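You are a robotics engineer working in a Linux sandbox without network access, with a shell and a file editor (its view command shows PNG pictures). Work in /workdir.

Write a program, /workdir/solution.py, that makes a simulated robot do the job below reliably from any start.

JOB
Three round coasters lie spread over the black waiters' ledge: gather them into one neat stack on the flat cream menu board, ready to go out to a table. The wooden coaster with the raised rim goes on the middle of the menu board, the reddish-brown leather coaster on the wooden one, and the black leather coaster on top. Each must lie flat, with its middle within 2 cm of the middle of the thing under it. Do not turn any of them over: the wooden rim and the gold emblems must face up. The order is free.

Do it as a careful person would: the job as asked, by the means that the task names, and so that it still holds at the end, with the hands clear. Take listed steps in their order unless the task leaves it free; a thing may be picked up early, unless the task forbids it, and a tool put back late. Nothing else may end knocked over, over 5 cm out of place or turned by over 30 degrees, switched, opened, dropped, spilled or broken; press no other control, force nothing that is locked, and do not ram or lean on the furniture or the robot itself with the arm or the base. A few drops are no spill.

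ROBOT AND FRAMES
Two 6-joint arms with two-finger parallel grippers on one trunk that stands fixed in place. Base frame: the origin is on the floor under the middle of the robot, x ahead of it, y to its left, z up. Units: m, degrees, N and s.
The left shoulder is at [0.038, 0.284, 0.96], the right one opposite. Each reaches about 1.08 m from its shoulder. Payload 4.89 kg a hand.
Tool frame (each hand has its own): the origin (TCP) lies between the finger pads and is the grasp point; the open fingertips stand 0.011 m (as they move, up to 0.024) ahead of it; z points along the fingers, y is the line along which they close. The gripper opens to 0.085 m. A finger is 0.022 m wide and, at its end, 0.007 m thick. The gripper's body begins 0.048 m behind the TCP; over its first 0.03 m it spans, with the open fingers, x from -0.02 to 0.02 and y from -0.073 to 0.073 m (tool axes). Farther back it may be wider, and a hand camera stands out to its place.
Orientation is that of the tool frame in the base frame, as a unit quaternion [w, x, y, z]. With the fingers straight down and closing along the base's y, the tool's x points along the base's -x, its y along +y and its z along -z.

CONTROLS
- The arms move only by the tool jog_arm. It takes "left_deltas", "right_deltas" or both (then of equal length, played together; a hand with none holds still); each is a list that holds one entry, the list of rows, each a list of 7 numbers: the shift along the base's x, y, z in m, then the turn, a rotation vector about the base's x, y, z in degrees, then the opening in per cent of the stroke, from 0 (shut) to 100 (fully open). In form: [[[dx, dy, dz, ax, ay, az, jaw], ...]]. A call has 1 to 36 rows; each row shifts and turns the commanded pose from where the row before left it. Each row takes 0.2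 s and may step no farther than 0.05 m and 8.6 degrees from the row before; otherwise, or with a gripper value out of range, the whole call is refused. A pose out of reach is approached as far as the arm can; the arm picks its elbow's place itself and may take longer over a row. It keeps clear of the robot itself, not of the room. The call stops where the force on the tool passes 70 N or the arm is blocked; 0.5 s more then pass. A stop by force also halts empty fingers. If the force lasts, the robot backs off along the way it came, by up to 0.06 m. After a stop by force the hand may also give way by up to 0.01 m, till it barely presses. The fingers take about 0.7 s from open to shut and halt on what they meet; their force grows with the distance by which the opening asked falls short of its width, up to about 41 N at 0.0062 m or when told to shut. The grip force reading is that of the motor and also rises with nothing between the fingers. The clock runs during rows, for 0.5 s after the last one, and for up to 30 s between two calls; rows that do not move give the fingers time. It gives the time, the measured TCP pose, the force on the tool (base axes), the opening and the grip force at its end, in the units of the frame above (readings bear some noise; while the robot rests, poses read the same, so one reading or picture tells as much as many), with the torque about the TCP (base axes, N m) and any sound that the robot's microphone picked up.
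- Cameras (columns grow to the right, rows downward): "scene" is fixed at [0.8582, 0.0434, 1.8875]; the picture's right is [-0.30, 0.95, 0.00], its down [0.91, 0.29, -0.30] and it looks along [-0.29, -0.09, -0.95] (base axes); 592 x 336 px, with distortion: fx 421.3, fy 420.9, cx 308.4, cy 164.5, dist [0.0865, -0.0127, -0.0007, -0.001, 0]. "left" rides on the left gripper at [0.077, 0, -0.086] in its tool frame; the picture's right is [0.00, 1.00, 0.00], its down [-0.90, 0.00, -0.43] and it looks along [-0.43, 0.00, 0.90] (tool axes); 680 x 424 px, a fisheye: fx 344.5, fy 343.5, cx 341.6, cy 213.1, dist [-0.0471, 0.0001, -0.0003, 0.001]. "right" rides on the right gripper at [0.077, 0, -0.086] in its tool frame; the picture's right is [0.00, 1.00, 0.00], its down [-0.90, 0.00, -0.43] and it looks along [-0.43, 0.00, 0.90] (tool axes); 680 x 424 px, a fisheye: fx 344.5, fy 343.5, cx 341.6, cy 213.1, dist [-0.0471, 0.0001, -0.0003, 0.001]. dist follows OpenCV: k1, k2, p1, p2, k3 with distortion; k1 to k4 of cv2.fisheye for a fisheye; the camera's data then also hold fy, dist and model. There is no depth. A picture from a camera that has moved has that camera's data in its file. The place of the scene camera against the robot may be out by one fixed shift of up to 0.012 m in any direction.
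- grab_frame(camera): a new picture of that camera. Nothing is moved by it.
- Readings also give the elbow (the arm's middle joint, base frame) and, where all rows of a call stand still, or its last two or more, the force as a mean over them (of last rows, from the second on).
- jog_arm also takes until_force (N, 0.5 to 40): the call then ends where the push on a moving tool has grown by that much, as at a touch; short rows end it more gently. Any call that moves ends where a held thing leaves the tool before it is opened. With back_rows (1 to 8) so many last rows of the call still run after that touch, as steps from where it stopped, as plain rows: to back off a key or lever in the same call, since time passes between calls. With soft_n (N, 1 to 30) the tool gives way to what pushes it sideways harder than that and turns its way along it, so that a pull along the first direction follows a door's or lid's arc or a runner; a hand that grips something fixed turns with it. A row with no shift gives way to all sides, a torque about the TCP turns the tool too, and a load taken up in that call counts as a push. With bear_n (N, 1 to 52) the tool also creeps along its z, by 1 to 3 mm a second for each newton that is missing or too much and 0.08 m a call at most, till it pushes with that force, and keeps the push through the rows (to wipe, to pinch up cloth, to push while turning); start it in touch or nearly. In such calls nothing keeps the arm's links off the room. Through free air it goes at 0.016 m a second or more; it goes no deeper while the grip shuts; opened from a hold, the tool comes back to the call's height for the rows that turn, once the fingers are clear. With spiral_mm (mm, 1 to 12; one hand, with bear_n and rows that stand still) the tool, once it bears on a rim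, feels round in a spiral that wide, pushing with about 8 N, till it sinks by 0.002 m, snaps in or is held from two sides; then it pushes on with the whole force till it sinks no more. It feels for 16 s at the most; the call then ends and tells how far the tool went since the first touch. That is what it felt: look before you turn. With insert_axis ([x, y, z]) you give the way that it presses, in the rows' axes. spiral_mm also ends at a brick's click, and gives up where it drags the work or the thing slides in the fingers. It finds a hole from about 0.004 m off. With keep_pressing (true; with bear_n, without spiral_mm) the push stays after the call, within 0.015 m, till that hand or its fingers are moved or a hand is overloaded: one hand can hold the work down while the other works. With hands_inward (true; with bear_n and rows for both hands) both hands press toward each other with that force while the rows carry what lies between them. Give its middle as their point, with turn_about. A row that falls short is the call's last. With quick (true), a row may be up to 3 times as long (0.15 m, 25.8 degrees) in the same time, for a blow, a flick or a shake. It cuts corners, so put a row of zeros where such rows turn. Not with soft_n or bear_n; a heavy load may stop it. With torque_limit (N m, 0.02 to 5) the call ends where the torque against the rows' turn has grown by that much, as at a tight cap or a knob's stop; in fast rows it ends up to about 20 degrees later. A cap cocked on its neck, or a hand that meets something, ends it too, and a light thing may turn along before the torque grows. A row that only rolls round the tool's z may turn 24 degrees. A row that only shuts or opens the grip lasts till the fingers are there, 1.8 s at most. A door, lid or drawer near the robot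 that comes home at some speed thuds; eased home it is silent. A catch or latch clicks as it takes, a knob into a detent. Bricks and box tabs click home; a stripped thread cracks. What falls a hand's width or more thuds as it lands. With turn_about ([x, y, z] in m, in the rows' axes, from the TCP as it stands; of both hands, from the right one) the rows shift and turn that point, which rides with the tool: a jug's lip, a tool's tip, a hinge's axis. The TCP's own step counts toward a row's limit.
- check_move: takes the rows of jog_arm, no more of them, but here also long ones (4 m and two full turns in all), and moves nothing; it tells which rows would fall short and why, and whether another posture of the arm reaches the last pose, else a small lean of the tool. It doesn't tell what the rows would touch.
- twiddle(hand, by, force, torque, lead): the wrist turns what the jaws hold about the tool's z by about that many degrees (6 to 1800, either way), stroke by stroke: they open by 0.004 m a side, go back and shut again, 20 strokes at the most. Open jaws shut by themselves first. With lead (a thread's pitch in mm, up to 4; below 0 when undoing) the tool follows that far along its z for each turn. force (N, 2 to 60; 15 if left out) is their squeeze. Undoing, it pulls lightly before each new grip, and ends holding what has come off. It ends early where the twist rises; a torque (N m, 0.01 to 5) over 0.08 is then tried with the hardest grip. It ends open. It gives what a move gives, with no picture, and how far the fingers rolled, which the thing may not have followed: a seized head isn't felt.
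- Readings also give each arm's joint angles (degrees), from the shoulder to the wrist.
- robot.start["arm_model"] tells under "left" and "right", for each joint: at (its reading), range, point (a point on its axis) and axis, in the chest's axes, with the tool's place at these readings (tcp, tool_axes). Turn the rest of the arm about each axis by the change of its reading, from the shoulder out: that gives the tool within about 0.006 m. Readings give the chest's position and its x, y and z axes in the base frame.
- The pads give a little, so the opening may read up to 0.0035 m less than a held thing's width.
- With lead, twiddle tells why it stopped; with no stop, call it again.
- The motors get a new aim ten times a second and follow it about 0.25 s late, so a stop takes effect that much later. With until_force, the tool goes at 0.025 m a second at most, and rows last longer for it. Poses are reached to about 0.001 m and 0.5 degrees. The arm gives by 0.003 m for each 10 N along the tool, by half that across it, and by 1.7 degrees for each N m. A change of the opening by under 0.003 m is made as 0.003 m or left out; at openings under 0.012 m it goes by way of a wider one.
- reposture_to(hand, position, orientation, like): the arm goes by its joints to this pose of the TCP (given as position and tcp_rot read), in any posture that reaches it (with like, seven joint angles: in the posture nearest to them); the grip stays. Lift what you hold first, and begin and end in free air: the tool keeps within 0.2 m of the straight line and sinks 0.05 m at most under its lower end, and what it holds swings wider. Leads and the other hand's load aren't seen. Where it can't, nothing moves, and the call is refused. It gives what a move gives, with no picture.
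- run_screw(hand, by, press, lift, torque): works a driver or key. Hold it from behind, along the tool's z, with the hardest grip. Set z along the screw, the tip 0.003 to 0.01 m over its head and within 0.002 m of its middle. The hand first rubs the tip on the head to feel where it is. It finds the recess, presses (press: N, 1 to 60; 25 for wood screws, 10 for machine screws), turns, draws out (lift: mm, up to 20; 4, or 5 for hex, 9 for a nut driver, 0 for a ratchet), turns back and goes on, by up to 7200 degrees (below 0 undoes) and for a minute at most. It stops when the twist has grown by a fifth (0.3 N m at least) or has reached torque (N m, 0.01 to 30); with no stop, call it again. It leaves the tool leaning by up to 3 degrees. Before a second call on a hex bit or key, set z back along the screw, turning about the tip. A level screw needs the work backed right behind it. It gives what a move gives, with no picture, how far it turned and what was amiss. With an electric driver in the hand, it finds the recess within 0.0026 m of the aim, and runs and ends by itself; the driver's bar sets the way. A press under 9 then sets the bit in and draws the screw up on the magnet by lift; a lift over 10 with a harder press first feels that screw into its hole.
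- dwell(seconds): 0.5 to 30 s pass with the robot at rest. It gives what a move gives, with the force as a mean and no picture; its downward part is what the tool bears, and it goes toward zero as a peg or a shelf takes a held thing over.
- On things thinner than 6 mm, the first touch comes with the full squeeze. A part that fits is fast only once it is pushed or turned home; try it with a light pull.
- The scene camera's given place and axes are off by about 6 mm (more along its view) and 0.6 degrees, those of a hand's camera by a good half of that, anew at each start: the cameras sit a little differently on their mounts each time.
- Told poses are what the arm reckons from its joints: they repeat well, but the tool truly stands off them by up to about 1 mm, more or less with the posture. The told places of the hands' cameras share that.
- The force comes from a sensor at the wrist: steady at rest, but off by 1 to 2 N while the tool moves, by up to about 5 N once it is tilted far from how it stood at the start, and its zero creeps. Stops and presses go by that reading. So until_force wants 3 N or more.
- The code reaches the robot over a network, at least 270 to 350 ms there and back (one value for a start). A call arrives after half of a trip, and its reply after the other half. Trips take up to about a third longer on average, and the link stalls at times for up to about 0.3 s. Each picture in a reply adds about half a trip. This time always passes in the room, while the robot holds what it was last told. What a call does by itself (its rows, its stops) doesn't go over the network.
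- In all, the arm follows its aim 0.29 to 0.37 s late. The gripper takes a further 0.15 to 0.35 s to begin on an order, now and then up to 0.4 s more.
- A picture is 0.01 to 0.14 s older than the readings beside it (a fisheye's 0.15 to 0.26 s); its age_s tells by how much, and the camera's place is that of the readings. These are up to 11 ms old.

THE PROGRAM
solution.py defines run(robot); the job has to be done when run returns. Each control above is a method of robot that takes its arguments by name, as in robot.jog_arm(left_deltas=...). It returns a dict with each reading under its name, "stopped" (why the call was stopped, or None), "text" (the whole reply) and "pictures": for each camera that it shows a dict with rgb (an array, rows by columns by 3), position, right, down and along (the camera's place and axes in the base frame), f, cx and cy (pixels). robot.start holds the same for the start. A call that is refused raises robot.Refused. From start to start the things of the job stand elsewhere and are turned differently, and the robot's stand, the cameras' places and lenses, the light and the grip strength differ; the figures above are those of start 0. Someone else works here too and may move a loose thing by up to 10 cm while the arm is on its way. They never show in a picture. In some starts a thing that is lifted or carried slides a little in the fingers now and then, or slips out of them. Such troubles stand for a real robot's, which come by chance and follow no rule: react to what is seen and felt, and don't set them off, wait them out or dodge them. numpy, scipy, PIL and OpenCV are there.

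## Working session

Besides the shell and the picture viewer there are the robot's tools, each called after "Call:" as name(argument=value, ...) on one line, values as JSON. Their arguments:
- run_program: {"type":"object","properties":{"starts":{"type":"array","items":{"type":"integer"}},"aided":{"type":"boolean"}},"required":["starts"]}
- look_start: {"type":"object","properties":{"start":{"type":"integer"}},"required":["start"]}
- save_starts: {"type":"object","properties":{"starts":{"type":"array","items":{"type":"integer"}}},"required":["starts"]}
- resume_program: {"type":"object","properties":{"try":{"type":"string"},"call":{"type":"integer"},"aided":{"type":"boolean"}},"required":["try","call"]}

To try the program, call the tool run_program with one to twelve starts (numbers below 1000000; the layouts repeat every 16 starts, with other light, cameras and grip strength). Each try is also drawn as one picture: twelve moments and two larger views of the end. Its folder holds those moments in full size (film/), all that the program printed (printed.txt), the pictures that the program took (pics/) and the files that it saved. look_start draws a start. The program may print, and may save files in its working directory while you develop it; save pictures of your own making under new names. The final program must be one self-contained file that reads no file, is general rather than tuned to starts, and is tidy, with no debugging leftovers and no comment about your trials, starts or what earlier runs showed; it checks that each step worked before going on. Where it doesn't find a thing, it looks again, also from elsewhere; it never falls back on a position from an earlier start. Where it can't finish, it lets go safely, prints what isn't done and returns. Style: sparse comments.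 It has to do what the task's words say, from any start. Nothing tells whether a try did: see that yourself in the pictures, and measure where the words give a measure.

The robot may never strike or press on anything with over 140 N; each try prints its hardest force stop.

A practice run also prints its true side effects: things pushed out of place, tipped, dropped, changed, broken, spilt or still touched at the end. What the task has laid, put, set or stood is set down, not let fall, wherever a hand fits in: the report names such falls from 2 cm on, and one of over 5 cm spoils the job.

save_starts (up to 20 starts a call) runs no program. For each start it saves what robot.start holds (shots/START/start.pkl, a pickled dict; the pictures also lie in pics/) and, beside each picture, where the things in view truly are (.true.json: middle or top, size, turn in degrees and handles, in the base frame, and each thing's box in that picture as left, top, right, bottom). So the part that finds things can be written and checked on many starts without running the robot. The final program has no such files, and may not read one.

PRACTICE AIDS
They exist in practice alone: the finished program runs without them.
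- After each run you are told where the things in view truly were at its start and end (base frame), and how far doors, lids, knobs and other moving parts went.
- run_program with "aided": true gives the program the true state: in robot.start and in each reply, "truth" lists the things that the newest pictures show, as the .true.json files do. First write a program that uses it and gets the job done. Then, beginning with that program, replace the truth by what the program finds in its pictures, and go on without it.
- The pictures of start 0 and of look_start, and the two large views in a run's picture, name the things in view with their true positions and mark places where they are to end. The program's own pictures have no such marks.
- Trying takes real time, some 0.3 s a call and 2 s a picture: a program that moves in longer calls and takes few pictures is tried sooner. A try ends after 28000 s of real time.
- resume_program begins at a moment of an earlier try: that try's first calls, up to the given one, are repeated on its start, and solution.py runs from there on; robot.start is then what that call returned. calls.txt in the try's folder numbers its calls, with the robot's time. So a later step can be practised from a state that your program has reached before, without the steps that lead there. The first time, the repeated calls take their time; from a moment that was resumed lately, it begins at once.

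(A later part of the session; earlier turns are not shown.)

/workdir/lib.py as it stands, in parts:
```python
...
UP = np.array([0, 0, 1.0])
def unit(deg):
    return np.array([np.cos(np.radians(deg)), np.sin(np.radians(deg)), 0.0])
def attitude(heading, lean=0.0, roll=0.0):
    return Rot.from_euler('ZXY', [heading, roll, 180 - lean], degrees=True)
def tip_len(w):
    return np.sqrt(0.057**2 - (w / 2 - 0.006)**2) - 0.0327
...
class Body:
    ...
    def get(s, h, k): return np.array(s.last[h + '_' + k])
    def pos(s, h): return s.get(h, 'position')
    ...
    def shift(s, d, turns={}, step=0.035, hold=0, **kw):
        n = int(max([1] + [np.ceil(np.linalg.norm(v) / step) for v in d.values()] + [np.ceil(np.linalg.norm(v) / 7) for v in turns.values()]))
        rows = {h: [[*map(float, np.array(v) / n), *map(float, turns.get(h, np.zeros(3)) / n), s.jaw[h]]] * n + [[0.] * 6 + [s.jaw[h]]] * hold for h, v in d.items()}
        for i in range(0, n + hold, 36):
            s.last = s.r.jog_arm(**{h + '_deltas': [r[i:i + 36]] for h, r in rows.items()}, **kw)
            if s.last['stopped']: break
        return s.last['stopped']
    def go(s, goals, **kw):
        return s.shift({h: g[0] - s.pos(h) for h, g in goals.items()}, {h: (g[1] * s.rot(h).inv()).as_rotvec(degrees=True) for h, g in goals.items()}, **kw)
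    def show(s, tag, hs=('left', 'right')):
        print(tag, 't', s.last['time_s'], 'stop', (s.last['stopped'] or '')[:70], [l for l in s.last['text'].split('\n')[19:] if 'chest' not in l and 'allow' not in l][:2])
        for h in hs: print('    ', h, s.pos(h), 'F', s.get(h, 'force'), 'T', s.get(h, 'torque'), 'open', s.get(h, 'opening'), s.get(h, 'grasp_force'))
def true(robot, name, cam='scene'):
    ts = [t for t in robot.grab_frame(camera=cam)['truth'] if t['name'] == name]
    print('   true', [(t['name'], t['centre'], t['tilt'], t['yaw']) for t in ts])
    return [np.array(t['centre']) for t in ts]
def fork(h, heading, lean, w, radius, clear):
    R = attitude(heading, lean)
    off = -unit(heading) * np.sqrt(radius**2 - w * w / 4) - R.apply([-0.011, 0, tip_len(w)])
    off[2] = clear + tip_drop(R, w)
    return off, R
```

Call:
resume_program(try="004_start1", call=10, aided=true)

```text
start 1: the program ran to its end; ended at 63 s after 22 calls; force stops 0; side effects: none; picture: runs/006_start1/film.png
truly, at the start (base frame, m): wooden coaster middle [0.886, -0.213, 0.958], turned 5.0 degrees; menu board middle [0.794, 0.039, 0.952], turned -101.0 degrees; coaster middle [0.556, 0.115, 0.952], turned 81.0 degrees; coaster middle [0.648, 0.19, 0.952], turned 37.0 degrees
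truly, at the end (base frame, m): wooden coaster middle [0.791, 0.029, 0.962], turned -17.0 degrees; menu board middle [0.794, 0.039, 0.952], turned -101.0 degrees; coaster middle [0.556, 0.115, 0.952], turned 81.0 degrees; coaster middle [0.648, 0.19, 0.952], turned 37.0 degrees; steel straw middle [0.995, -0.089, 1.047], turned -18.0 degrees; steel straw middle [1.007, -0.069, 1.035], turned -50.0 degrees; steel straw middle [1.002, -0.006, 1.051], turned -42.0 degrees; steel straw middle [1.014, 0.01, 1.059], turned -46.0 degrees; straw box middle [1.034, -0.074, 1.012], turned -45.0 degrees; steel straw middle [1.048, -0.145, 1.047], turned -140.0 degrees; steel straw middle [1.069, -0.086, 1.036], turned -37.0 degrees; steel straw middle [1.072, -0.075, 1.038], turned -11.0 degrees; steel straw middle [1.064, -0.122, 1.039], turned -9.0 degrees; steel straw middle [1.058, -0.156, 1.06], turned -41.0 degrees; steel straw middle [1.106, -0.108, 1.059], turned -45.0 degrees; napkin jar middle [1.184, 0.004, 0.997], turned -45.0 degrees
left [ 0.7918 -0.0966  0.9764] F [-1.2 11.6  0. ] T [-0.04  0.19  0.27] open 0.0608 1.4
     right [ 0.8259 -0.2255  0.9764] F [  2.8 -11.2   0.3] T [-0.04  0.02 -0.25] open 0.0605 1.4
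   true [('wooden coaster', [0.813, -0.159, 0.959], 0, -17.0)]
lift t 39.3 stop  []
     left [ 0.7915 -0.0965  0.9878] F [-2.4 10.5 -1.2] T [-0.02  0.13  0.18] open 0.0608 0.9
     right [ 0.8252 -0.2255  0.9885] F [ 3.7 -9.9  0. ] T [-0.08  0.03 -0.3 ] open 0.0608 0.6
   true [('wooden coaster', [0.812, -0.159, 0.971], 0, -17.0)]
carry t 42.1 stop  []
     left [ 0.7706 -0.0757  0.988 ] F [-2.  10.8 -1.1] T [0.05 0.17 0.22] open 0.0608 1.3
     right [ 0.8042 -0.204   0.9892] F [  3.6 -11.1   0.3] T [-0.03  0.01 -0.29] open 0.0608 1.2
      gap [ 0.0336 -0.1283  0.0012]
   true [('wooden coaster', [0.791, -0.138, 0.971], 1, -17.0)]
carry t 48.2 stop  []
     left [0.6862 0.0091 0.9879] F [-0.7 11.1 -1.1] T [-0.01  0.24  0.25] open 0.0608 0.8
     right [ 0.7205 -0.1196  0.9886] F [  2.8 -10.8   0.4] T [-0.06  0.04 -0.21] open 0.0608 1.3
      gap [ 0.0343 -0.1287  0.0007]
   true [('wooden coaster', [0.707, -0.054, 0.97], 1, -17.0)]
carry t 52.1 stop  []
     left [0.7281 0.0505 0.988 ] F [-1.1 10.5 -0.5] T [0.02 0.17 0.26] open 0.0608 1.7
     right [ 0.7624 -0.0783  0.9884] F [  1.9 -10.7   0.3] T [-0.04 -0.09 -0.24] open 0.0608 1.4
      gap [ 0.0343 -0.1288  0.0004]
   true [('wooden coaster', [0.749, -0.012, 0.97], 1, -17.0)]
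carry t 56.0 stop  []
     left [0.7704 0.0921 0.9879] F [-2.2 10.2 -0.9] T [0.07 0.04 0.26] open 0.0608 1.8
     right [ 0.8046 -0.0366  0.9889] F [  2.3 -10.1   0.6] T [-0.11 -0.06 -0.23] open 0.0608 1.9
      gap [ 0.0342 -0.1287  0.001 ]
   true [('wooden coaster', [0.791, 0.03, 0.971], 1, -17.0)]
set t 58.7 stop stopped in row 7 (left hand): the force on the tool changed by as much ["stopped in row 7 (left hand): the force on the tool changed by as much as was asked; the commanded pose now lies on the row's line, as far along as the tool got"]
     left [0.7706 0.0927 0.9799] F [ 0.   2.5 -0.3] T [-0.09  0.05  0.02] open 0.0608 0.7
     right [ 0.8048 -0.0369  0.9801] F [ 0.5 -2.1  0.8] T [0.04 0.   0.01] open 0.0605 0.5
   true [('wooden coaster', [0.791, 0.029, 0.963], 0, -17.0)]
release t 61.8 stop  []
     left [0.7662 0.1069 0.9804] F [ 0.8  0.5 -0.7] T [-0.09  0.08 -0.03] open 0.0605 0.1
     right [ 0.8084 -0.0506  0.9802] F [0.5 0.  0.4] T [0.   0.07 0.03] open 0.0601 0.1
   true [('wooden coaster', [0.791, 0.029, 0.962], 0, -17.0)]
```

```bash
cd /workdir; cut -c1-160 $(ls -d runs/* | tail -1)/printed.txt | head -28
```

```text
above t 25.4 stop  []
     left [ 0.7771 -0.0571  1.0369] F [ 0.5  1.2 -0.8] T [-0.2   0.05 -0.03] open 0.0605 0.0
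     right [ 0.8316 -0.256   1.0269] F [0.1 0.  0.9] T [0.   0.   0.03] open 0.0601 0.1
down t 28.1 stop  []
     left [ 0.7866 -0.085   0.9759] F [ 0.4  1.  -0.3] T [-0.14  0.03 -0.02] open 0.0605 0.0
     right [ 0.8275 -0.2372  0.9766] F [ 0.4 -0.9  0.8] T [0.12 0.04 0.03] open 0.0601 0.1
[ 0.78669393 -0.0851936   0.97670063] [ 0.82735352 -0.23693728  0.97670063]
meet t 30.7 stop stopped in row 8 (left hand): the force on the tool changed by as much ["stopped in row 8 (left hand): the force on the tool changed by as much
     left [ 0.7905 -0.0956  0.9762] F [ 1.   2.7 -0.1] T [-0.23  0.14 -0.03] open 0.0605 0.1
     right [ 0.8249 -0.2255  0.9762] F [ 0.8 -1.6  0.1] T [0.09 0.08 0.01] open 0.0605 0.2
   true [('wooden coaster', [0.811, -0.159, 0.958], 0, -17.0)]
squeeze t 33.0 stop  []
     left [ 0.7908 -0.096   0.9763] F [-0.1  4.8 -0.2] T [-0.12  0.14  0.06] open 0.0605 0.3
     right [ 0.8248 -0.2257  0.9762] F [ 1.7 -4.3  0.6] T [ 0.05  0.09 -0.06] open 0.0605 0.4
squeeze t 34.9 stop  []
     left [ 0.7909 -0.0961  0.9762] F [-0.4  8.3 -0.2] T [-0.06  0.17  0.18] open 0.0608 0.8
     right [ 0.825  -0.2253  0.9764] F [ 2.5 -7.9  0.2] T [ 0.01  0.08 -0.18] open 0.0605 0.7
squeeze t 36.6 stop  []
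     left [ 0.7918 -0.0966  0.9764] F [-1.2 11.6  0. ] T [-0.04  0.19  0.27] open 0.0608 1.4
     right [ 0.8259 -0.2255  0.9764] F [  2.8 -11.2   0.3] T [-0.04  0.02 -0.25] open 0.0605 1.4
   true [('wooden coaster', [0.813, -0.159, 0.959], 0, -17.0)]
lift t 39.3 stop  []
     left [ 0.7915 -0.0965  0.9878] F [-2.4 10.5 -1.2] T [-0.02  0.13  0.18] open 0.0608 0.9
     right [ 0.8252 -0.2255  0.9885] F [ 3.7 -9.9  0. ] T [-0.08  0.03 -0.3 ] open 0.0608 0.6
   true [('wooden coaster', [0.812, -0.159, 0.971], 0, -17.0)]
carry t 42.1 stop  []
     left [ 0.7706 -0.0757  0.988 ] F [-2.  10.8 -1.1] T [0.05 0.17 0.22] open 0.0608 1.3
     right [ 0.8042 -0.204   0.9892] F [  3.6 -11.1   0.3] T [-0.03  0.01 -0.29] open 0.0608 1.2
```

```bash
cd /workdir; cat > e6.py <<'EOF'
def run(robot):
    B = Body(robot); Z = 0.95
    cs = true(robot, 'coaster')
    c = min(cs, key=lambda c: -c[0])
    R = attitude(0)
    out = []
    for w, sq in ((0.085, 0.007), (0.085, 0.012), (0.079, 0.007), (0.073, 0.007), (0.067, 0.007), (0.061, 0.007)):
        B.jaw['left'] = w / 0.085 * 100
        off, R = fork('left', 0, 0, w, 0.047, 0.001)
        c[2] = Z
        B.go({'left': (c + off - 0.008 * unit(0) + 0.03 * UP, R)}, hold=1)
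        c = min(true(robot, 'coaster', 'left'), key=lambda k: np.linalg.norm(k - c)); c[2] = Z
        B.go({'left': (c + off - 0.008 * unit(0) + 0.006 * UP, R)})
        B.shift({'left': -0.009 * UP}, step=0.002, until_force=4)
        z = B.pos('left')[2]
        B.shift({'left': (0.0005 + tip_len(w - 0.004) - tip_len(w)) * UP})
        B.shift({'left': 0.011 * unit(0)}, step=0.002)
        B.jaw['left'] = (w - sq) / 0.085 * 100
        B.shift({'left': 0 * UP}, hold=3)
        B.shift({'left': 0.008 * UP}, step=0.004, hold=5)
        t = min([t for t in robot.grab_frame(camera='left')['truth'] if t['name'] == 'coaster'], key=lambda t: np.linalg.norm(t['centre'] - c))
        out.append(f"w {w} sq {sq} touch {z - tip_len(w):.4f} open {B.get('left', 'opening')} F {B.get('left', 'grasp_force')} off {(t['centre'] - B.pos('left')).round(4)} z {t['centre'][2]} tilt {t['tilt']}")
        c = np.array(t['centre'])
        B.shift({'left': -0.007 * UP}, step=0.004)
        B.jaw['left'] = 100.
        B.shift({'left': 0 * UP}, hold=3)
        B.shift({'left': -0.006 * unit(0) + 0.01 * UP})
    print('\n'.join(out))
EOF
cat lib.py e6.py > solution.py
```

```text
(no output)
```

Call:
run_program(starts=[0,1,8,9], aided=true)

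```text
start 0: the program ran to its end; ended at 117 s after 73 calls; force stops 0; side effects: none; picture: runs/007_start0/film.png
truly, at the start (base frame, m): wooden coaster middle [0.795, -0.23, 0.958], turned -62.0 degrees; menu board middle [0.634, -0.062, 0.952], turned -140.0 degrees; coaster middle [0.585, 0.166, 0.952], turned 50.0 degrees; coaster middle [0.709, 0.247, 0.952], turned -63.0 degrees; steel straw middle [0.896, -0.061, 1.047], turned -18.0 degrees; steel straw middle [0.908, -0.041, 1.035], turned -50.0 degrees; steel straw middle [0.949, -0.117, 1.047], turned -140.0 degrees; steel straw middle [0.903, 0.023, 1.051], turned -42.0 degrees; steel straw middle [0.915, 0.039, 1.059], turned -46.0 degrees; steel straw middle [0.959, -0.128, 1.06], turned -41.0 degrees
truly, at the end (base frame, m): wooden coaster middle [0.795, -0.23, 0.958], turned -62.0 degrees; menu board middle [0.634, -0.062, 0.952], turned -140.0 degrees; coaster middle [0.585, 0.166, 0.952], turned 50.0 degrees; coaster middle [0.744, 0.244, 0.952], turned -56.0 degrees; steel straw middle [0.915, 0.039, 1.059], turned -46.0 degrees; steel straw middle [0.903, 0.023, 1.051], turned -42.0 degrees; sake bottle middle [0.919, 0.495, 1.062], turned -45.0 degrees; steel straw middle [0.908, -0.041, 1.035], turned -50.0 degrees; steel straw middle [0.896, -0.061, 1.047], turned -18.0 degrees; straw box middle [0.936, -0.046, 1.012], turned -45.0 degrees; steel straw middle [0.97, -0.057, 1.036], turned -37.0 degrees; steel straw middle [0.965, -0.094, 1.039], turned -9.0 degrees; steel straw middle [0.949, -0.117, 1.047], turned -140.0 degrees; napkin jar middle [1.084, 0.033, 0.997], turned -45.0 degrees; steel straw middle [0.959, -0.128, 1.06], turned -41.0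 degrees
   true [('coaster', [0.585, 0.166, 0.952], 0, 50.0), ('coaster', [0.709, 0.247, 0.952], 0, -63.0)]
   true [('coaster', [0.585, 0.166, 0.952], 0, 50.0), ('coaster', [0.709, 0.247, 0.952], 0, -63.0)]
   true [('coaster', [0.585, 0.166, 0.952], 0, 50.0), ('coaster', [0.712, 0.248, 0.952], 0, -61.0)]
   true [('coaster', [0.585, 0.166, 0.952], 0, 50.0), ('coaster', [0.724, 0.248, 0.952], 0, -56.0)]
   true [('coaster', [0.585, 0.166, 0.952], 0, 50.0), ('coaster', [0.729, 0.244, 0.952], 0, -56.0)]
   true [('coaster', [0.585, 0.166, 0.952], 0, 50.0), ('coaster', [0.735, 0.244, 0.952], 0, -57.0)]
   true [('coaster', [0.585, 0.166, 0.952], 0, 50.0), ('coaster', [0.739, 0.244, 0.952], 0, -57.0)]
w 0.085 sq 0.007 touch 0.9496 open 0.074 F 0.0 off [ 0.0312  0.0013 -0.0191] z 0.952 tilt 0
w 0.085 sq 0.012 touch 0.9499 open 0.0721 F 0.0 off [ 0.0406  0.0002 -0.0212] z 0.952 tilt 0
w 0.079 sq 0.007 touch 0.9499 open 0.0692 F 0.2 off [ 0.0379 -0.0039 -0.0209] z 0.952 tilt 0
w 0.073 sq 0.007 touch 0.9500 open 0.066 F 0.0 off [ 0.0425 -0.0005 -0.0225] z 0.952 tilt 0
w 0.067 sq 0.007 touch 0.9499 open 0.06 F 0.1 off [ 0.0461  0.0002 -0.0229] z 0.952 tilt 0
w 0.061 sq 0.007 touch 0.9500 open 0.0541 F 0.1 off [ 0.049   0.0004 -0.0257] z 0.952 tilt 0

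start 1: the program ran to its end; ended at 117 s after 73 calls; force stops 0; side effects: none; picture: runs/007_start1/film.png
truly, at the start (base frame, m): wooden coaster middle [0.886, -0.213, 0.958], turned 5.0 degrees; menu board middle [0.794, 0.039, 0.952], turned -101.0 degrees; coaster middle [0.556, 0.115, 0.952], turned 81.0 degrees; coaster middle [0.648, 0.19, 0.952], turned 37.0 degrees
truly, at the end (base frame, m): wooden coaster middle [0.886, -0.213, 0.958], turned 5.0 degrees; menu board middle [0.794, 0.039, 0.952], turned -101.0 degrees; coaster middle [0.556, 0.115, 0.952], turned 81.0 degrees; coaster middle [0.688, 0.187, 0.952], turned 24.0 degrees; steel straw middle [1.002, -0.006, 1.051], turned -42.0 degrees; steel straw middle [1.014, 0.01, 1.059], turned -46.0 degrees
   true [('coaster', [0.556, 0.115, 0.952], 0, 81.0), ('coaster', [0.648, 0.19, 0.952], 0, 37.0)]
   true [('coaster', [0.556, 0.115, 0.952], 0, 81.0), ('coaster', [0.648, 0.19, 0.952], 0, 37.0)]
   true [('coaster', [0.556, 0.115, 0.952], 0, 81.0), ('coaster', [0.66, 0.191, 0.952], 0, 32.0)]
   true [('coaster', [0.556, 0.115, 0.952], 0, 81.0), ('coaster', [0.661, 0.189, 0.952], 0, 32.0)]
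   true [('coaster', [0.556, 0.115, 0.952], 0, 81.0), ('coaster', [0.668, 0.189, 0.952], 0, 28.0)]
   true [('coaster', [0.556, 0.115, 0.952], 0, 81.0), ('coaster', [0.675, 0.187, 0.952], 0, 25.0)]
   true [('coaster', [0.556, 0.115, 0.952], 0, 81.0), ('coaster', [0.682, 0.187, 0.952], 0, 26.0)]
w 0.085 sq 0.007 touch 0.9497 open 0.0757 F 0.0 off [ 0.04    0.0012 -0.0182] z 0.952 tilt 0
w 0.085 sq 0.012 touch 0.9495 open 0.0705 F 0.0 off [ 0.0292 -0.0016 -0.0187] z 0.952 tilt 0
w 0.079 sq 0.007 touch 0.9497 open 0.0724 F 0.2 off [ 0.0408  0.0005 -0.0196] z 0.952 tilt 0
w 0.073 sq 0.007 touch 0.9498 open 0.066 F 0.0 off [ 0.0451 -0.0015 -0.0209] z 0.952 tilt 0
w 0.067 sq 0.007 touch 0.9499 open 0.0601 F 0.1 off [ 0.0485 -0.0004 -0.0249] z 0.952 tilt 0
w 0.061 sq 0.007 touch 0.9498 open 0.054 F 0.1 off [ 0.0503  0.0003 -0.026 ] z 0.952 tilt 0

start 8: the program ran to its end; ended at 114 s after 73 calls; force stops 0; side effects: none; picture: runs/007_start8/film.png
truly, at the start (base frame, m): wooden coaster middle [0.839, -0.245, 0.958], turned -40.0 degrees; menu board middle [0.692, 0.026, 0.952], turned -172.0 degrees; coaster middle [0.486, 0.159, 0.952], turned -90.0 degrees; coaster middle [0.675, 0.349, 0.952], turned -36.0 degrees
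truly, at the end (base frame, m): wooden coaster middle [0.839, -0.245, 0.958], turned -40.0 degrees; menu board middle [0.692, 0.026, 0.952], turned -172.0 degrees; coaster middle [0.486, 0.159, 0.952], turned -90.0 degrees; coaster middle [0.729, 0.304, 0.952], turned -35.0 degrees; sake bottle middle [0.919, 0.495, 1.062], turned -45.0 degrees; steel straw middle [0.91, 0.044, 1.059], turned -46.0 degrees; steel straw middle [0.898, 0.028, 1.051], turned -42.0 degrees; steel straw middle [0.903, -0.036, 1.035], turned -50.0 degrees; steel straw middle [0.891, -0.056, 1.047], turned -18.0 degrees; straw box middle [0.931, -0.041, 1.012], turned -45.0 degrees
   true [('coaster', [0.486, 0.159, 0.952], 0, -90.0), ('coaster', [0.675, 0.349, 0.952], 0, -36.0)]
   true [('coaster', [0.486, 0.159, 0.952], 0, -90.0), ('coaster', [0.703, 0.301, 0.952], 0, -36.0)]
   true [('coaster', [0.486, 0.159, 0.952], 0, -90.0), ('coaster', [0.706, 0.303, 0.952], 0, -34.0)]
   true [('coaster', [0.486, 0.159, 0.952], 0, -90.0), ('coaster', [0.706, 0.303, 0.952], 0, -34.0)]
   true [('coaster', [0.486, 0.159, 0.952], 0, -90.0), ('coaster', [0.713, 0.303, 0.952], 0, -37.0)]
   true [('coaster', [0.486, 0.159, 0.952], 0, -90.0), ('coaster', [0.719, 0.304, 0.952], 0, -37.0)]
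   true [('coaster', [0.486, 0.159, 0.952], 0, -90.0), ('coaster', [0.724, 0.304, 0.952], 0, -36.0)]
w 0.085 sq 0.007 touch 0.9500 open 0.0783 F 0.0 off [ 0.0313  0.0015 -0.0192] z 0.952 tilt 0
w 0.085 sq 0.012 touch 0.9501 open 0.0733 F 0.1 off [ 0.0283  0.0004 -0.0214] z 0.952 tilt 0
w 0.079 sq 0.007 touch 0.9501 open 0.0726 F 0.0 off [ 0.0407  0.     -0.0208] z 0.952 tilt 0
w 0.073 sq 0.007 touch 0.9502 open 0.0665 F 0.0 off [ 0.0426  0.0004 -0.0231] z 0.952 tilt 0
w 0.067 sq 0.007 touch 0.9501 open 0.0604 F 0.1 off [ 0.0464 -0.0006 -0.0247] z 0.952 tilt 0
w 0.061 sq 0.007 touch 0.9500 open 0.0543 F 0.1 off [ 0.0492  0.     -0.0259] z 0.952 tilt 0

start 9: the program ran to its end; ended at 112 s after 73 calls; force stops 0; side effects: none; picture: runs/007_start9/film.png
truly, at the start (base frame, m): wooden coaster middle [0.846, -0.204, 0.958], turned -35.0 degrees; menu board middle [0.7, 0.081, 0.952], turned -31.0 degrees; coaster middle [0.482, 0.132, 0.952], turned 163.0 degrees; coaster middle [0.658, 0.348, 0.952], turned -47.0 degrees
truly, at the end (base frame, m): wooden coaster middle [0.846, -0.204, 0.958], turned -35.0 degrees; menu board middle [0.7, 0.081, 0.952], turned -31.0 degrees; coaster middle [0.482, 0.132, 0.952], turned 163.0 degrees; coaster middle [0.695, 0.349, 0.952], turned -44.0 degrees; sake bottle middle [0.955, 0.53, 1.062], turned -45.0 degrees; steel straw middle [0.965, 0.06, 1.059], turned -46.0 degrees; steel straw middle [0.953, 0.044, 1.051], turned -42.0 degrees
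   true [('coaster', [0.482, 0.132, 0.952], 0, 163.0), ('coaster', [0.658, 0.348, 0.952], 0, -47.0)]
   true [('coaster', [0.482, 0.132, 0.952], 0, 163.0), ('coaster', [0.658, 0.348, 0.952], 0, -47.0)]
   true [('coaster', [0.482, 0.132, 0.952], 0, 163.0), ('coaster', [0.661, 0.349, 0.952], 0, -48.0)]
   true [('coaster', [0.482, 0.132, 0.952], 0, 163.0), ('coaster', [0.675, 0.347, 0.952], 0, -48.0)]
   true [('coaster', [0.482, 0.132, 0.952], 0, 163.0), ('coaster', [0.681, 0.348, 0.952], 0, -42.0)]
   true [('coaster', [0.482, 0.132, 0.952], 0, 163.0), ('coaster', [0.687, 0.349, 0.952], 0, -45.0)]
   true [('coaster', [0.482, 0.132, 0.952], 0, 163.0), ('coaster', [0.692, 0.349, 0.952], 0, -43.0)]
w 0.085 sq 0.007 touch 0.9501 open 0.0785 F 0.5 off [ 0.0314  0.0005 -0.0195] z 0.952 tilt 0
w 0.085 sq 0.012 touch 0.9502 open 0.0792 F 19.1 off [ 0.0351  0.0006 -0.0119] z 0.957 tilt 0
w 0.079 sq 0.007 touch 0.9501 open 0.0725 F 0.2 off [ 0.0396  0.0013 -0.0216] z 0.952 tilt 0
w 0.073 sq 0.007 touch 0.9502 open 0.0665 F 0.0 off [ 0.0433 -0.0003 -0.0234] z 0.952 tilt 0
w 0.067 sq 0.007 touch 0.9504 open 0.0605 F 0.1 off [ 0.0458 -0.0001 -0.025 ] z 0.952 tilt 0
w 0.061 sq 0.007 touch 0.9503 open 0.0545 F 0.0 off [ 0.0477  0.0004 -0.0259] z 0.952 tilt 0
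```

```bash
cd /workdir; for d in $(ls -d runs/* | tail -4); do echo $d; grep '^w' $d/printed.txt; done
```

```text
runs/007_start0
w 0.085 sq 0.007 touch 0.9496 open 0.074 F 0.0 off [ 0.0312  0.0013 -0.0191] z 0.952 tilt 0
w 0.085 sq 0.012 touch 0.9499 open 0.0721 F 0.0 off [ 0.0406  0.0002 -0.0212] z 0.952 tilt 0
w 0.079 sq 0.007 touch 0.9499 open 0.0692 F 0.2 off [ 0.0379 -0.0039 -0.0209] z 0.952 tilt 0
w 0.073 sq 0.007 touch 0.9500 open 0.066 F 0.0 off [ 0.0425 -0.0005 -0.0225] z 0.952 tilt 0
w 0.067 sq 0.007 touch 0.9499 open 0.06 F 0.1 off [ 0.0461  0.0002 -0.0229] z 0.952 tilt 0
w 0.061 sq 0.007 touch 0.9500 open 0.0541 F 0.1 off [ 0.049   0.0004 -0.0257] z 0.952 tilt 0
runs/007_start1
w 0.085 sq 0.007 touch 0.9497 open 0.0757 F 0.0 off [ 0.04    0.0012 -0.0182] z 0.952 tilt 0
w 0.085 sq 0.012 touch 0.9495 open 0.0705 F 0.0 off [ 0.0292 -0.0016 -0.0187] z 0.952 tilt 0
w 0.079 sq 0.007 touch 0.9497 open 0.0724 F 0.2 off [ 0.0408  0.0005 -0.0196] z 0.952 tilt 0
w 0.073 sq 0.007 touch 0.9498 open 0.066 F 0.0 off [ 0.0451 -0.0015 -0.0209] z 0.952 tilt 0
w 0.067 sq 0.007 touch 0.9499 open 0.0601 F 0.1 off [ 0.0485 -0.0004 -0.0249] z 0.952 tilt 0
w 0.061 sq 0.007 touch 0.9498 open 0.054 F 0.1 off [ 0.0503  0.0003 -0.026 ] z 0.952 tilt 0
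runs/007_start8
w 0.085 sq 0.007 touch 0.9500 open 0.0783 F 0.0 off [ 0.0313  0.0015 -0.0192] z 0.952 tilt 0
w 0.085 sq 0.012 touch 0.9501 open 0.0733 F 0.1 off [ 0.0283  0.0004 -0.0214] z 0.952 tilt 0
w 0.079 sq 0.007 touch 0.9501 open 0.0726 F 0.0 off [ 0.0407  0.     -0.0208] z 0.952 tilt 0
w 0.073 sq 0.007 touch 0.9502 open 0.0665 F 0.0 off [ 0.0426  0.0004 -0.0231] z 0.952 tilt 0
w 0.067 sq 0.007 touch 0.9501 open 0.0604 F 0.1 off [ 0.0464 -0.0006 -0.0247] z 0.952 tilt 0
w 0.061 sq 0.007 touch 0.9500 open 0.0543 F 0.1 off [ 0.0492  0.     -0.0259] z 0.952 tilt 0
runs/007_start9
w 0.085 sq 0.007 touch 0.9501 open 0.0785 F 0.5 off [ 0.0314  0.0005 -0.0195] z 0.952 tilt 0
w 0.085 sq 0.012 touch 0.9502 open 0.0792 F 19.1 off [ 0.0351  0.0006 -0.0119] z 0.957 tilt 0
w 0.079 sq 0.007 touch 0.9501 open 0.0725 F 0.2 off [ 0.0396  0.0013 -0.0216] z 0.952 tilt 0
w 0.073 sq 0.007 touch 0.9502 open 0.0665 F 0.0 off [ 0.0433 -0.0003 -0.0234] z 0.952 tilt 0
w 0.067 sq 0.007 touch 0.9504 open 0.0605 F 0.1 off [ 0.0458 -0.0001 -0.025 ] z 0.952 tilt 0
w 0.061 sq 0.007 touch 0.9503 open 0.0545 F 0.0 off [ 0.0477  0.0004 -0.0259] z 0.952 tilt 0
```

```bash
cd /workdir; cat > e6.py <<'EOF'
def run(robot):
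    B = Body(robot); Z = 0.95
    cs = [np.array(t['centre']) for t in robot.start['truth'] if t['name'] == 'coaster']
    c = min(cs, key=lambda c: -c[0])
    R = attitude(0)
    def st(tag):
        r = robot.grab_frame(camera='left')
        t = min([t for t in r['truth'] if t['name'] == 'coaster'], key=lambda t: np.linalg.norm(t['centre'] - c))
        print(f"  {tag:6s} tcpz {B.pos('left')[2]:.4f} F {B.get('left', 'force')} open {B.get('left', 'opening')} G {B.get('left', 'grasp_force')} off {(t['centre'] - B.pos('left'))[:2].round(4)} z {t['foot_top_z']} tilt {t['tilt']} yaw {t['yaw']}", (B.last['stopped'] or '')[:60])
        return np.array(t['centre'])
    w = 0.085
    for dz, sq in ((0.0015, 0.007), (0.0007, 0.007), (0.0, 0.007), (0.0007, 0.004), (0.0007, 0.02)):
        print('dz', dz, 'sq', sq)
        B.jaw['left'] = w / 0.085 * 100
        off, R = fork('left', 0, 0, w, 0.047, 0.001)
        c[2] = Z
        B.go({'left': (c + off - 0.008 * unit(0) + 0.012 * UP, R)}, hold=1)
        B.shift({'left': -0.015 * UP}, step=0.002, until_force=4)
        B.shift({'left': 0.011 * unit(0) + dz * UP}, step=0.002); st('push')
        B.jaw['left'] = (w - sq) / 0.085 * 100
        B.shift({'left': 0 * UP}, hold=3); st('grip')
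        B.shift({'left': 0.008 * UP}, step=0.002, hold=5); c = st('lift')
        B.shift({'left': -0.007 * UP}, step=0.004)
        B.jaw['left'] = 100.
        B.shift({'left': 0 * UP}, hold=3)
        B.shift({'left': -0.006 * unit(0) + 0.01 * UP})
EOF
cat lib.py e6.py > solution.py
```

```text
(no output)
```

Call:
run_program(starts=[0,1], aided=true)

```text
start 0: the program ran to its end; ended at 88 s after 55 calls; force stops 0; side effects: none; picture: runs/008_start0/film.png
truly, at the start (base frame, m): wooden coaster middle [0.795, -0.23, 0.958], turned -62.0 degrees; menu board middle [0.634, -0.062, 0.952], turned -140.0 degrees; coaster middle [0.585, 0.166, 0.952], turned 50.0 degrees; coaster middle [0.709, 0.247, 0.952], turned -63.0 degrees; steel straw middle [0.896, -0.061, 1.047], turned -18.0 degrees; steel straw middle [0.908, -0.041, 1.035], turned -50.0 degrees; steel straw middle [0.949, -0.117, 1.047], turned -140.0 degrees; steel straw middle [0.903, 0.023, 1.051], turned -42.0 degrees; steel straw middle [0.915, 0.039, 1.059], turned -46.0 degrees; steel straw middle [0.959, -0.128, 1.06], turned -41.0 degrees
truly, at the end (base frame, m): wooden coaster middle [0.795, -0.23, 0.958], turned -62.0 degrees; menu board middle [0.634, -0.062, 0.952], turned -140.0 degrees; coaster middle [0.585, 0.166, 0.952], turned 50.0 degrees; coaster middle [0.739, 0.248, 0.952], turned -52.0 degrees; steel straw middle [0.915, 0.039, 1.059], turned -46.0 degrees; steel straw middle [0.903, 0.023, 1.051], turned -42.0 degrees; sake bottle middle [0.919, 0.495, 1.062], turned -45.0 degrees; steel straw middle [0.908, -0.041, 1.035], turned -50.0 degrees; steel straw middle [0.896, -0.061, 1.047], turned -18.0 degrees; straw box middle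 [0.936, -0.046, 1.012], turned -45.0 degrees; steel straw middle [0.97, -0.057, 1.036], turned -37.0 degrees; steel straw middle [0.949, -0.117, 1.047], turned -140.0 degrees; steel straw middle [0.965, -0.094, 1.039], turned -9.0 degrees; steel straw middle [0.959, -0.128, 1.06], turned -41.0 degrees
dz 0.0015 sq 0.007
  push   tcpz 0.9621 F [-0.5  0.2  0.1] open 0.0852 G 0.0 off [ 0.0292 -0.0005] z [0.95, 0.954] tilt 0 yaw -62.0 
  grip   tcpz 0.9628 F [-0.4  0.7  3.1] open 0.0813 G 18.5 off [ 0.0328 -0.0003] z [0.95, 0.954] tilt 0 yaw -57.0 
  lift   tcpz 0.9699 F [-0.1  0.1 -0.5] open 0.0813 G 18.6 off [ 0.0332 -0.0006] z [0.957, 0.961] tilt 0 yaw -57.0 
dz 0.0007 sq 0.007
  push   tcpz 0.9619 F [-0.3 -0.3  0.1] open 0.0852 G 0.0 off [ 0.0288 -0.0003] z [0.95, 0.954] tilt 0 yaw -57.0 
  grip   tcpz 0.9625 F [-0.6  0.2  3.1] open 0.0831 G 23.2 off [ 0.0307 -0.0004] z [0.95, 0.954] tilt 0 yaw -56.0 
  lift   tcpz 0.9691 F [-0.3  0.1 -0.3] open 0.0828 G 22.0 off [ 0.0311 -0.0002] z [0.957, 0.961] tilt 0 yaw -56.0 
dz 0.0 sq 0.007
  push   tcpz 0.9609 F [-0.8  0.2  1.1] open 0.0852 G 0.4 off [0.0301 0.0007] z [0.95, 0.954] tilt 0 yaw -56.0 
  grip   tcpz 0.9627 F [-1.1  0.3  4.4] open 0.0816 G 21.9 off [0.0328 0.0005] z [0.95, 0.954] tilt 0 yaw -56.0 
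  lift   tcpz 0.9690 F [-0.3  0.  -0.8] open 0.0816 G 20.8 off [0.0328 0.0007] z [0.956, 0.96] tilt 0 yaw -56.0 
dz 0.0007 sq 0.004
  push   tcpz 0.9613 F [0.  0.4 0.3] open 0.0852 G 0.1 off [0.0282 0.0004] z [0.95, 0.954] tilt 0 yaw -56.0 
  grip   tcpz 0.9617 F [0.2 0.5 1.2] open 0.0848 G 18.1 off [0.0282 0.0003] z [0.95, 0.954] tilt 0 yaw -56.0 
  lift   tcpz 0.9692 F [ 0.   0.2 -0.6] open 0.0848 G 18.3 off [0.0283 0.0005] z [0.957, 0.961] tilt 0 yaw -56.0 
dz 0.0007 sq 0.02
  push   tcpz 0.9619 F [-0.5 -0.1  0. ] open 0.0852 G 0.1 off [ 0.0288 -0.0002] z [0.95, 0.954] tilt 0 yaw -56.0 
  grip   tcpz 0.9628 F [-1.6  0.8  3.3] open 0.0825 G 40.6 off [ 0.0322 -0.0003] z [0.95, 0.954] tilt 0 yaw -57.0 
  lift   tcpz 0.9677 F [0.5 0.4 0.9] open 0.0656 G 0.5 off [0.0483 0.0016] z [0.95, 0.954] tilt 0 yaw -52.0 stopped in row 4 (left hand): the held thing left the tool;

start 1: the program ran to its end; ended at 89 s after 55 calls; force stops 0; side effects: none; picture: runs/008_start1/film.png
truly, at the start (base frame, m): wooden coaster middle [0.886, -0.213, 0.958], turned 5.0 degrees; menu board middle [0.794, 0.039, 0.952], turned -101.0 degrees; coaster middle [0.556, 0.115, 0.952], turned 81.0 degrees; coaster middle [0.648, 0.19, 0.952], turned 37.0 degrees
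truly, at the end (base frame, m): wooden coaster middle [0.886, -0.213, 0.958], turned 5.0 degrees; menu board middle [0.794, 0.039, 0.952], turned -101.0 degrees; coaster middle [0.556, 0.115, 0.952], turned 81.0 degrees; coaster middle [0.656, 0.19, 0.952], turned 34.0 degrees; steel straw middle [1.002, -0.006, 1.051], turned -42.0 degrees; steel straw middle [1.014, 0.01, 1.059], turned -46.0 degrees
dz 0.0015 sq 0.007
  push   tcpz 0.9617 F [-0.9  0.2 -0.2] open 0.0852 G 0.1 off [ 0.0293 -0.0004] z [0.95, 0.954] tilt 0 yaw 37.0 
  grip   tcpz 0.9625 F [-0.9  0.5  0.9] open 0.0832 G 17.7 off [ 0.0314 -0.0004] z [0.95, 0.954] tilt 0 yaw 35.0 
  lift   tcpz 0.9702 F [-0.3 -0.2 -0.9] open 0.0832 G 17.8 off [ 0.0302 -0.0002] z [0.957, 0.962] tilt 0 yaw 35.0 
dz 0.0007 sq 0.007
  push   tcpz 0.9610 F [-1.2 -0.2 -0.2] open 0.0852 G 0.0 off [0.0324 0.0005] z [0.95, 0.954] tilt 0 yaw 34.0 
  grip   tcpz 0.9626 F [-1.9 -0.2  2.6] open 0.0824 G 18.1 off [0.0314 0.0005] z [0.95, 0.954] tilt 0 yaw 34.0 
  lift   tcpz 0.9696 F [-0.2  0.8 -0.4] open 0.0824 G 17.6 off [0.0316 0.0004] z [0.957, 0.961] tilt 0 yaw 34.0 
dz 0.0 sq 0.007
  push   tcpz 0.9610 F [-0.8  0.2  0.1] open 0.0852 G 0.1 off [0.0297 0.0002] z [0.95, 0.954] tilt 0 yaw 34.0 
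  grip   tcpz 0.9615 F [-0.2  0.1  1. ] open 0.0848 G 17.8 off [0.0281 0.0001] z [0.95, 0.954] tilt 0 yaw 34.0 
  lift   tcpz 0.9690 F [ 0.  -0.2 -0.7] open 0.0848 G 18.3 off [0.0292 0.    ] z [0.957, 0.961] tilt 0 yaw 34.0 
dz 0.0007 sq 0.004
  push   tcpz 0.9611 F [-0.9  0.1  0.4] open 0.0852 G 0.1 off [ 0.0289 -0.0006] z [0.95, 0.954] tilt 0 yaw 33.0 
  grip   tcpz 0.9615 F [-0.3 -0.2  1.3] open 0.0848 G 17.7 off [ 0.0288 -0.0005] z [0.95, 0.954] tilt 0 yaw 34.0 
  lift   tcpz 0.9696 F [-0.3  0.1 -0.9] open 0.0848 G 17.7 off [0.0292 0.0001] z [0.958, 0.962] tilt 0 yaw 34.0 
dz 0.0007 sq 0.02
  push   tcpz 0.9611 F [-0.8 -0.4 -0.3] open 0.0852 G 0.1 off [ 0.0286 -0.0004] z [0.95, 0.954] tilt 0 yaw 34.0 
  grip   tcpz 0.9616 F [-0.7 -0.2  1.4] open 0.0844 G 25.1 off [ 0.0286 -0.0005] z [0.95, 0.954] tilt 0 yaw 34.0 
  lift   tcpz 0.9696 F [ 0.   0.  -1.1] open 0.0844 G 24.5 off [ 0.0287 -0.0003] z [0.958, 0.962] tilt 0 yaw 34.0
```

```bash
cd /workdir; cat > e7.py <<'EOF'
import pickle
def cam_pose(cam, heading, lean):
    R = attitude(heading, lean)
    return np.array(cam) - R.apply([0.077, 0, -0.086]), R
def run(robot):
    B = Body(robot); Z = 0.95
    log = [('start', robot.start['pictures'], robot.start['truth'])]
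    def snap(tag, cam):
        r = robot.grab_frame(camera=cam); log.append((tag, r['pictures'], r['truth'])); return r['truth']
    T = robot.start['truth']
    B.go({'left': (np.array([0.42, 0.45, 1.22]), attitude(0)), 'right': cam_pose([0.60, -0.20, 1.38], 10, 10)}, hold=1)
    for k in range(3):
        snap('stereo', 'right')
        if k < 2: B.shift({'right': np.array([0, 0.04, 0])}, hold=1)
    wood = [np.array(t['centre']) for t in T if t['name'] == 'wooden coaster'][0]
    B.go({'right': cam_pose(wood - 0.07 * unit(10) + 0.24 * UP, 10, 0)}, hold=1); snap('wood', 'right'); B.show('w', ['right'])
    B.go({'right': (np.array([0.45, -0.45, 1.2]), attitude(0))})
    for t in T:
        if t['name'] in ('menu board', 'coaster'):
            c = np.array(t['centre'])
            B.go({'left': cam_pose(c - 0.07 * unit(-30) + 0.24 * UP, -30, 0)}, hold=1); snap(t['name'], 'left'); B.show('l', ['left'])
    pickle.dump(log, open('log.pkl', 'wb'))
EOF
cat lib.py e7.py > solution.py
```

```text
(no output)
```

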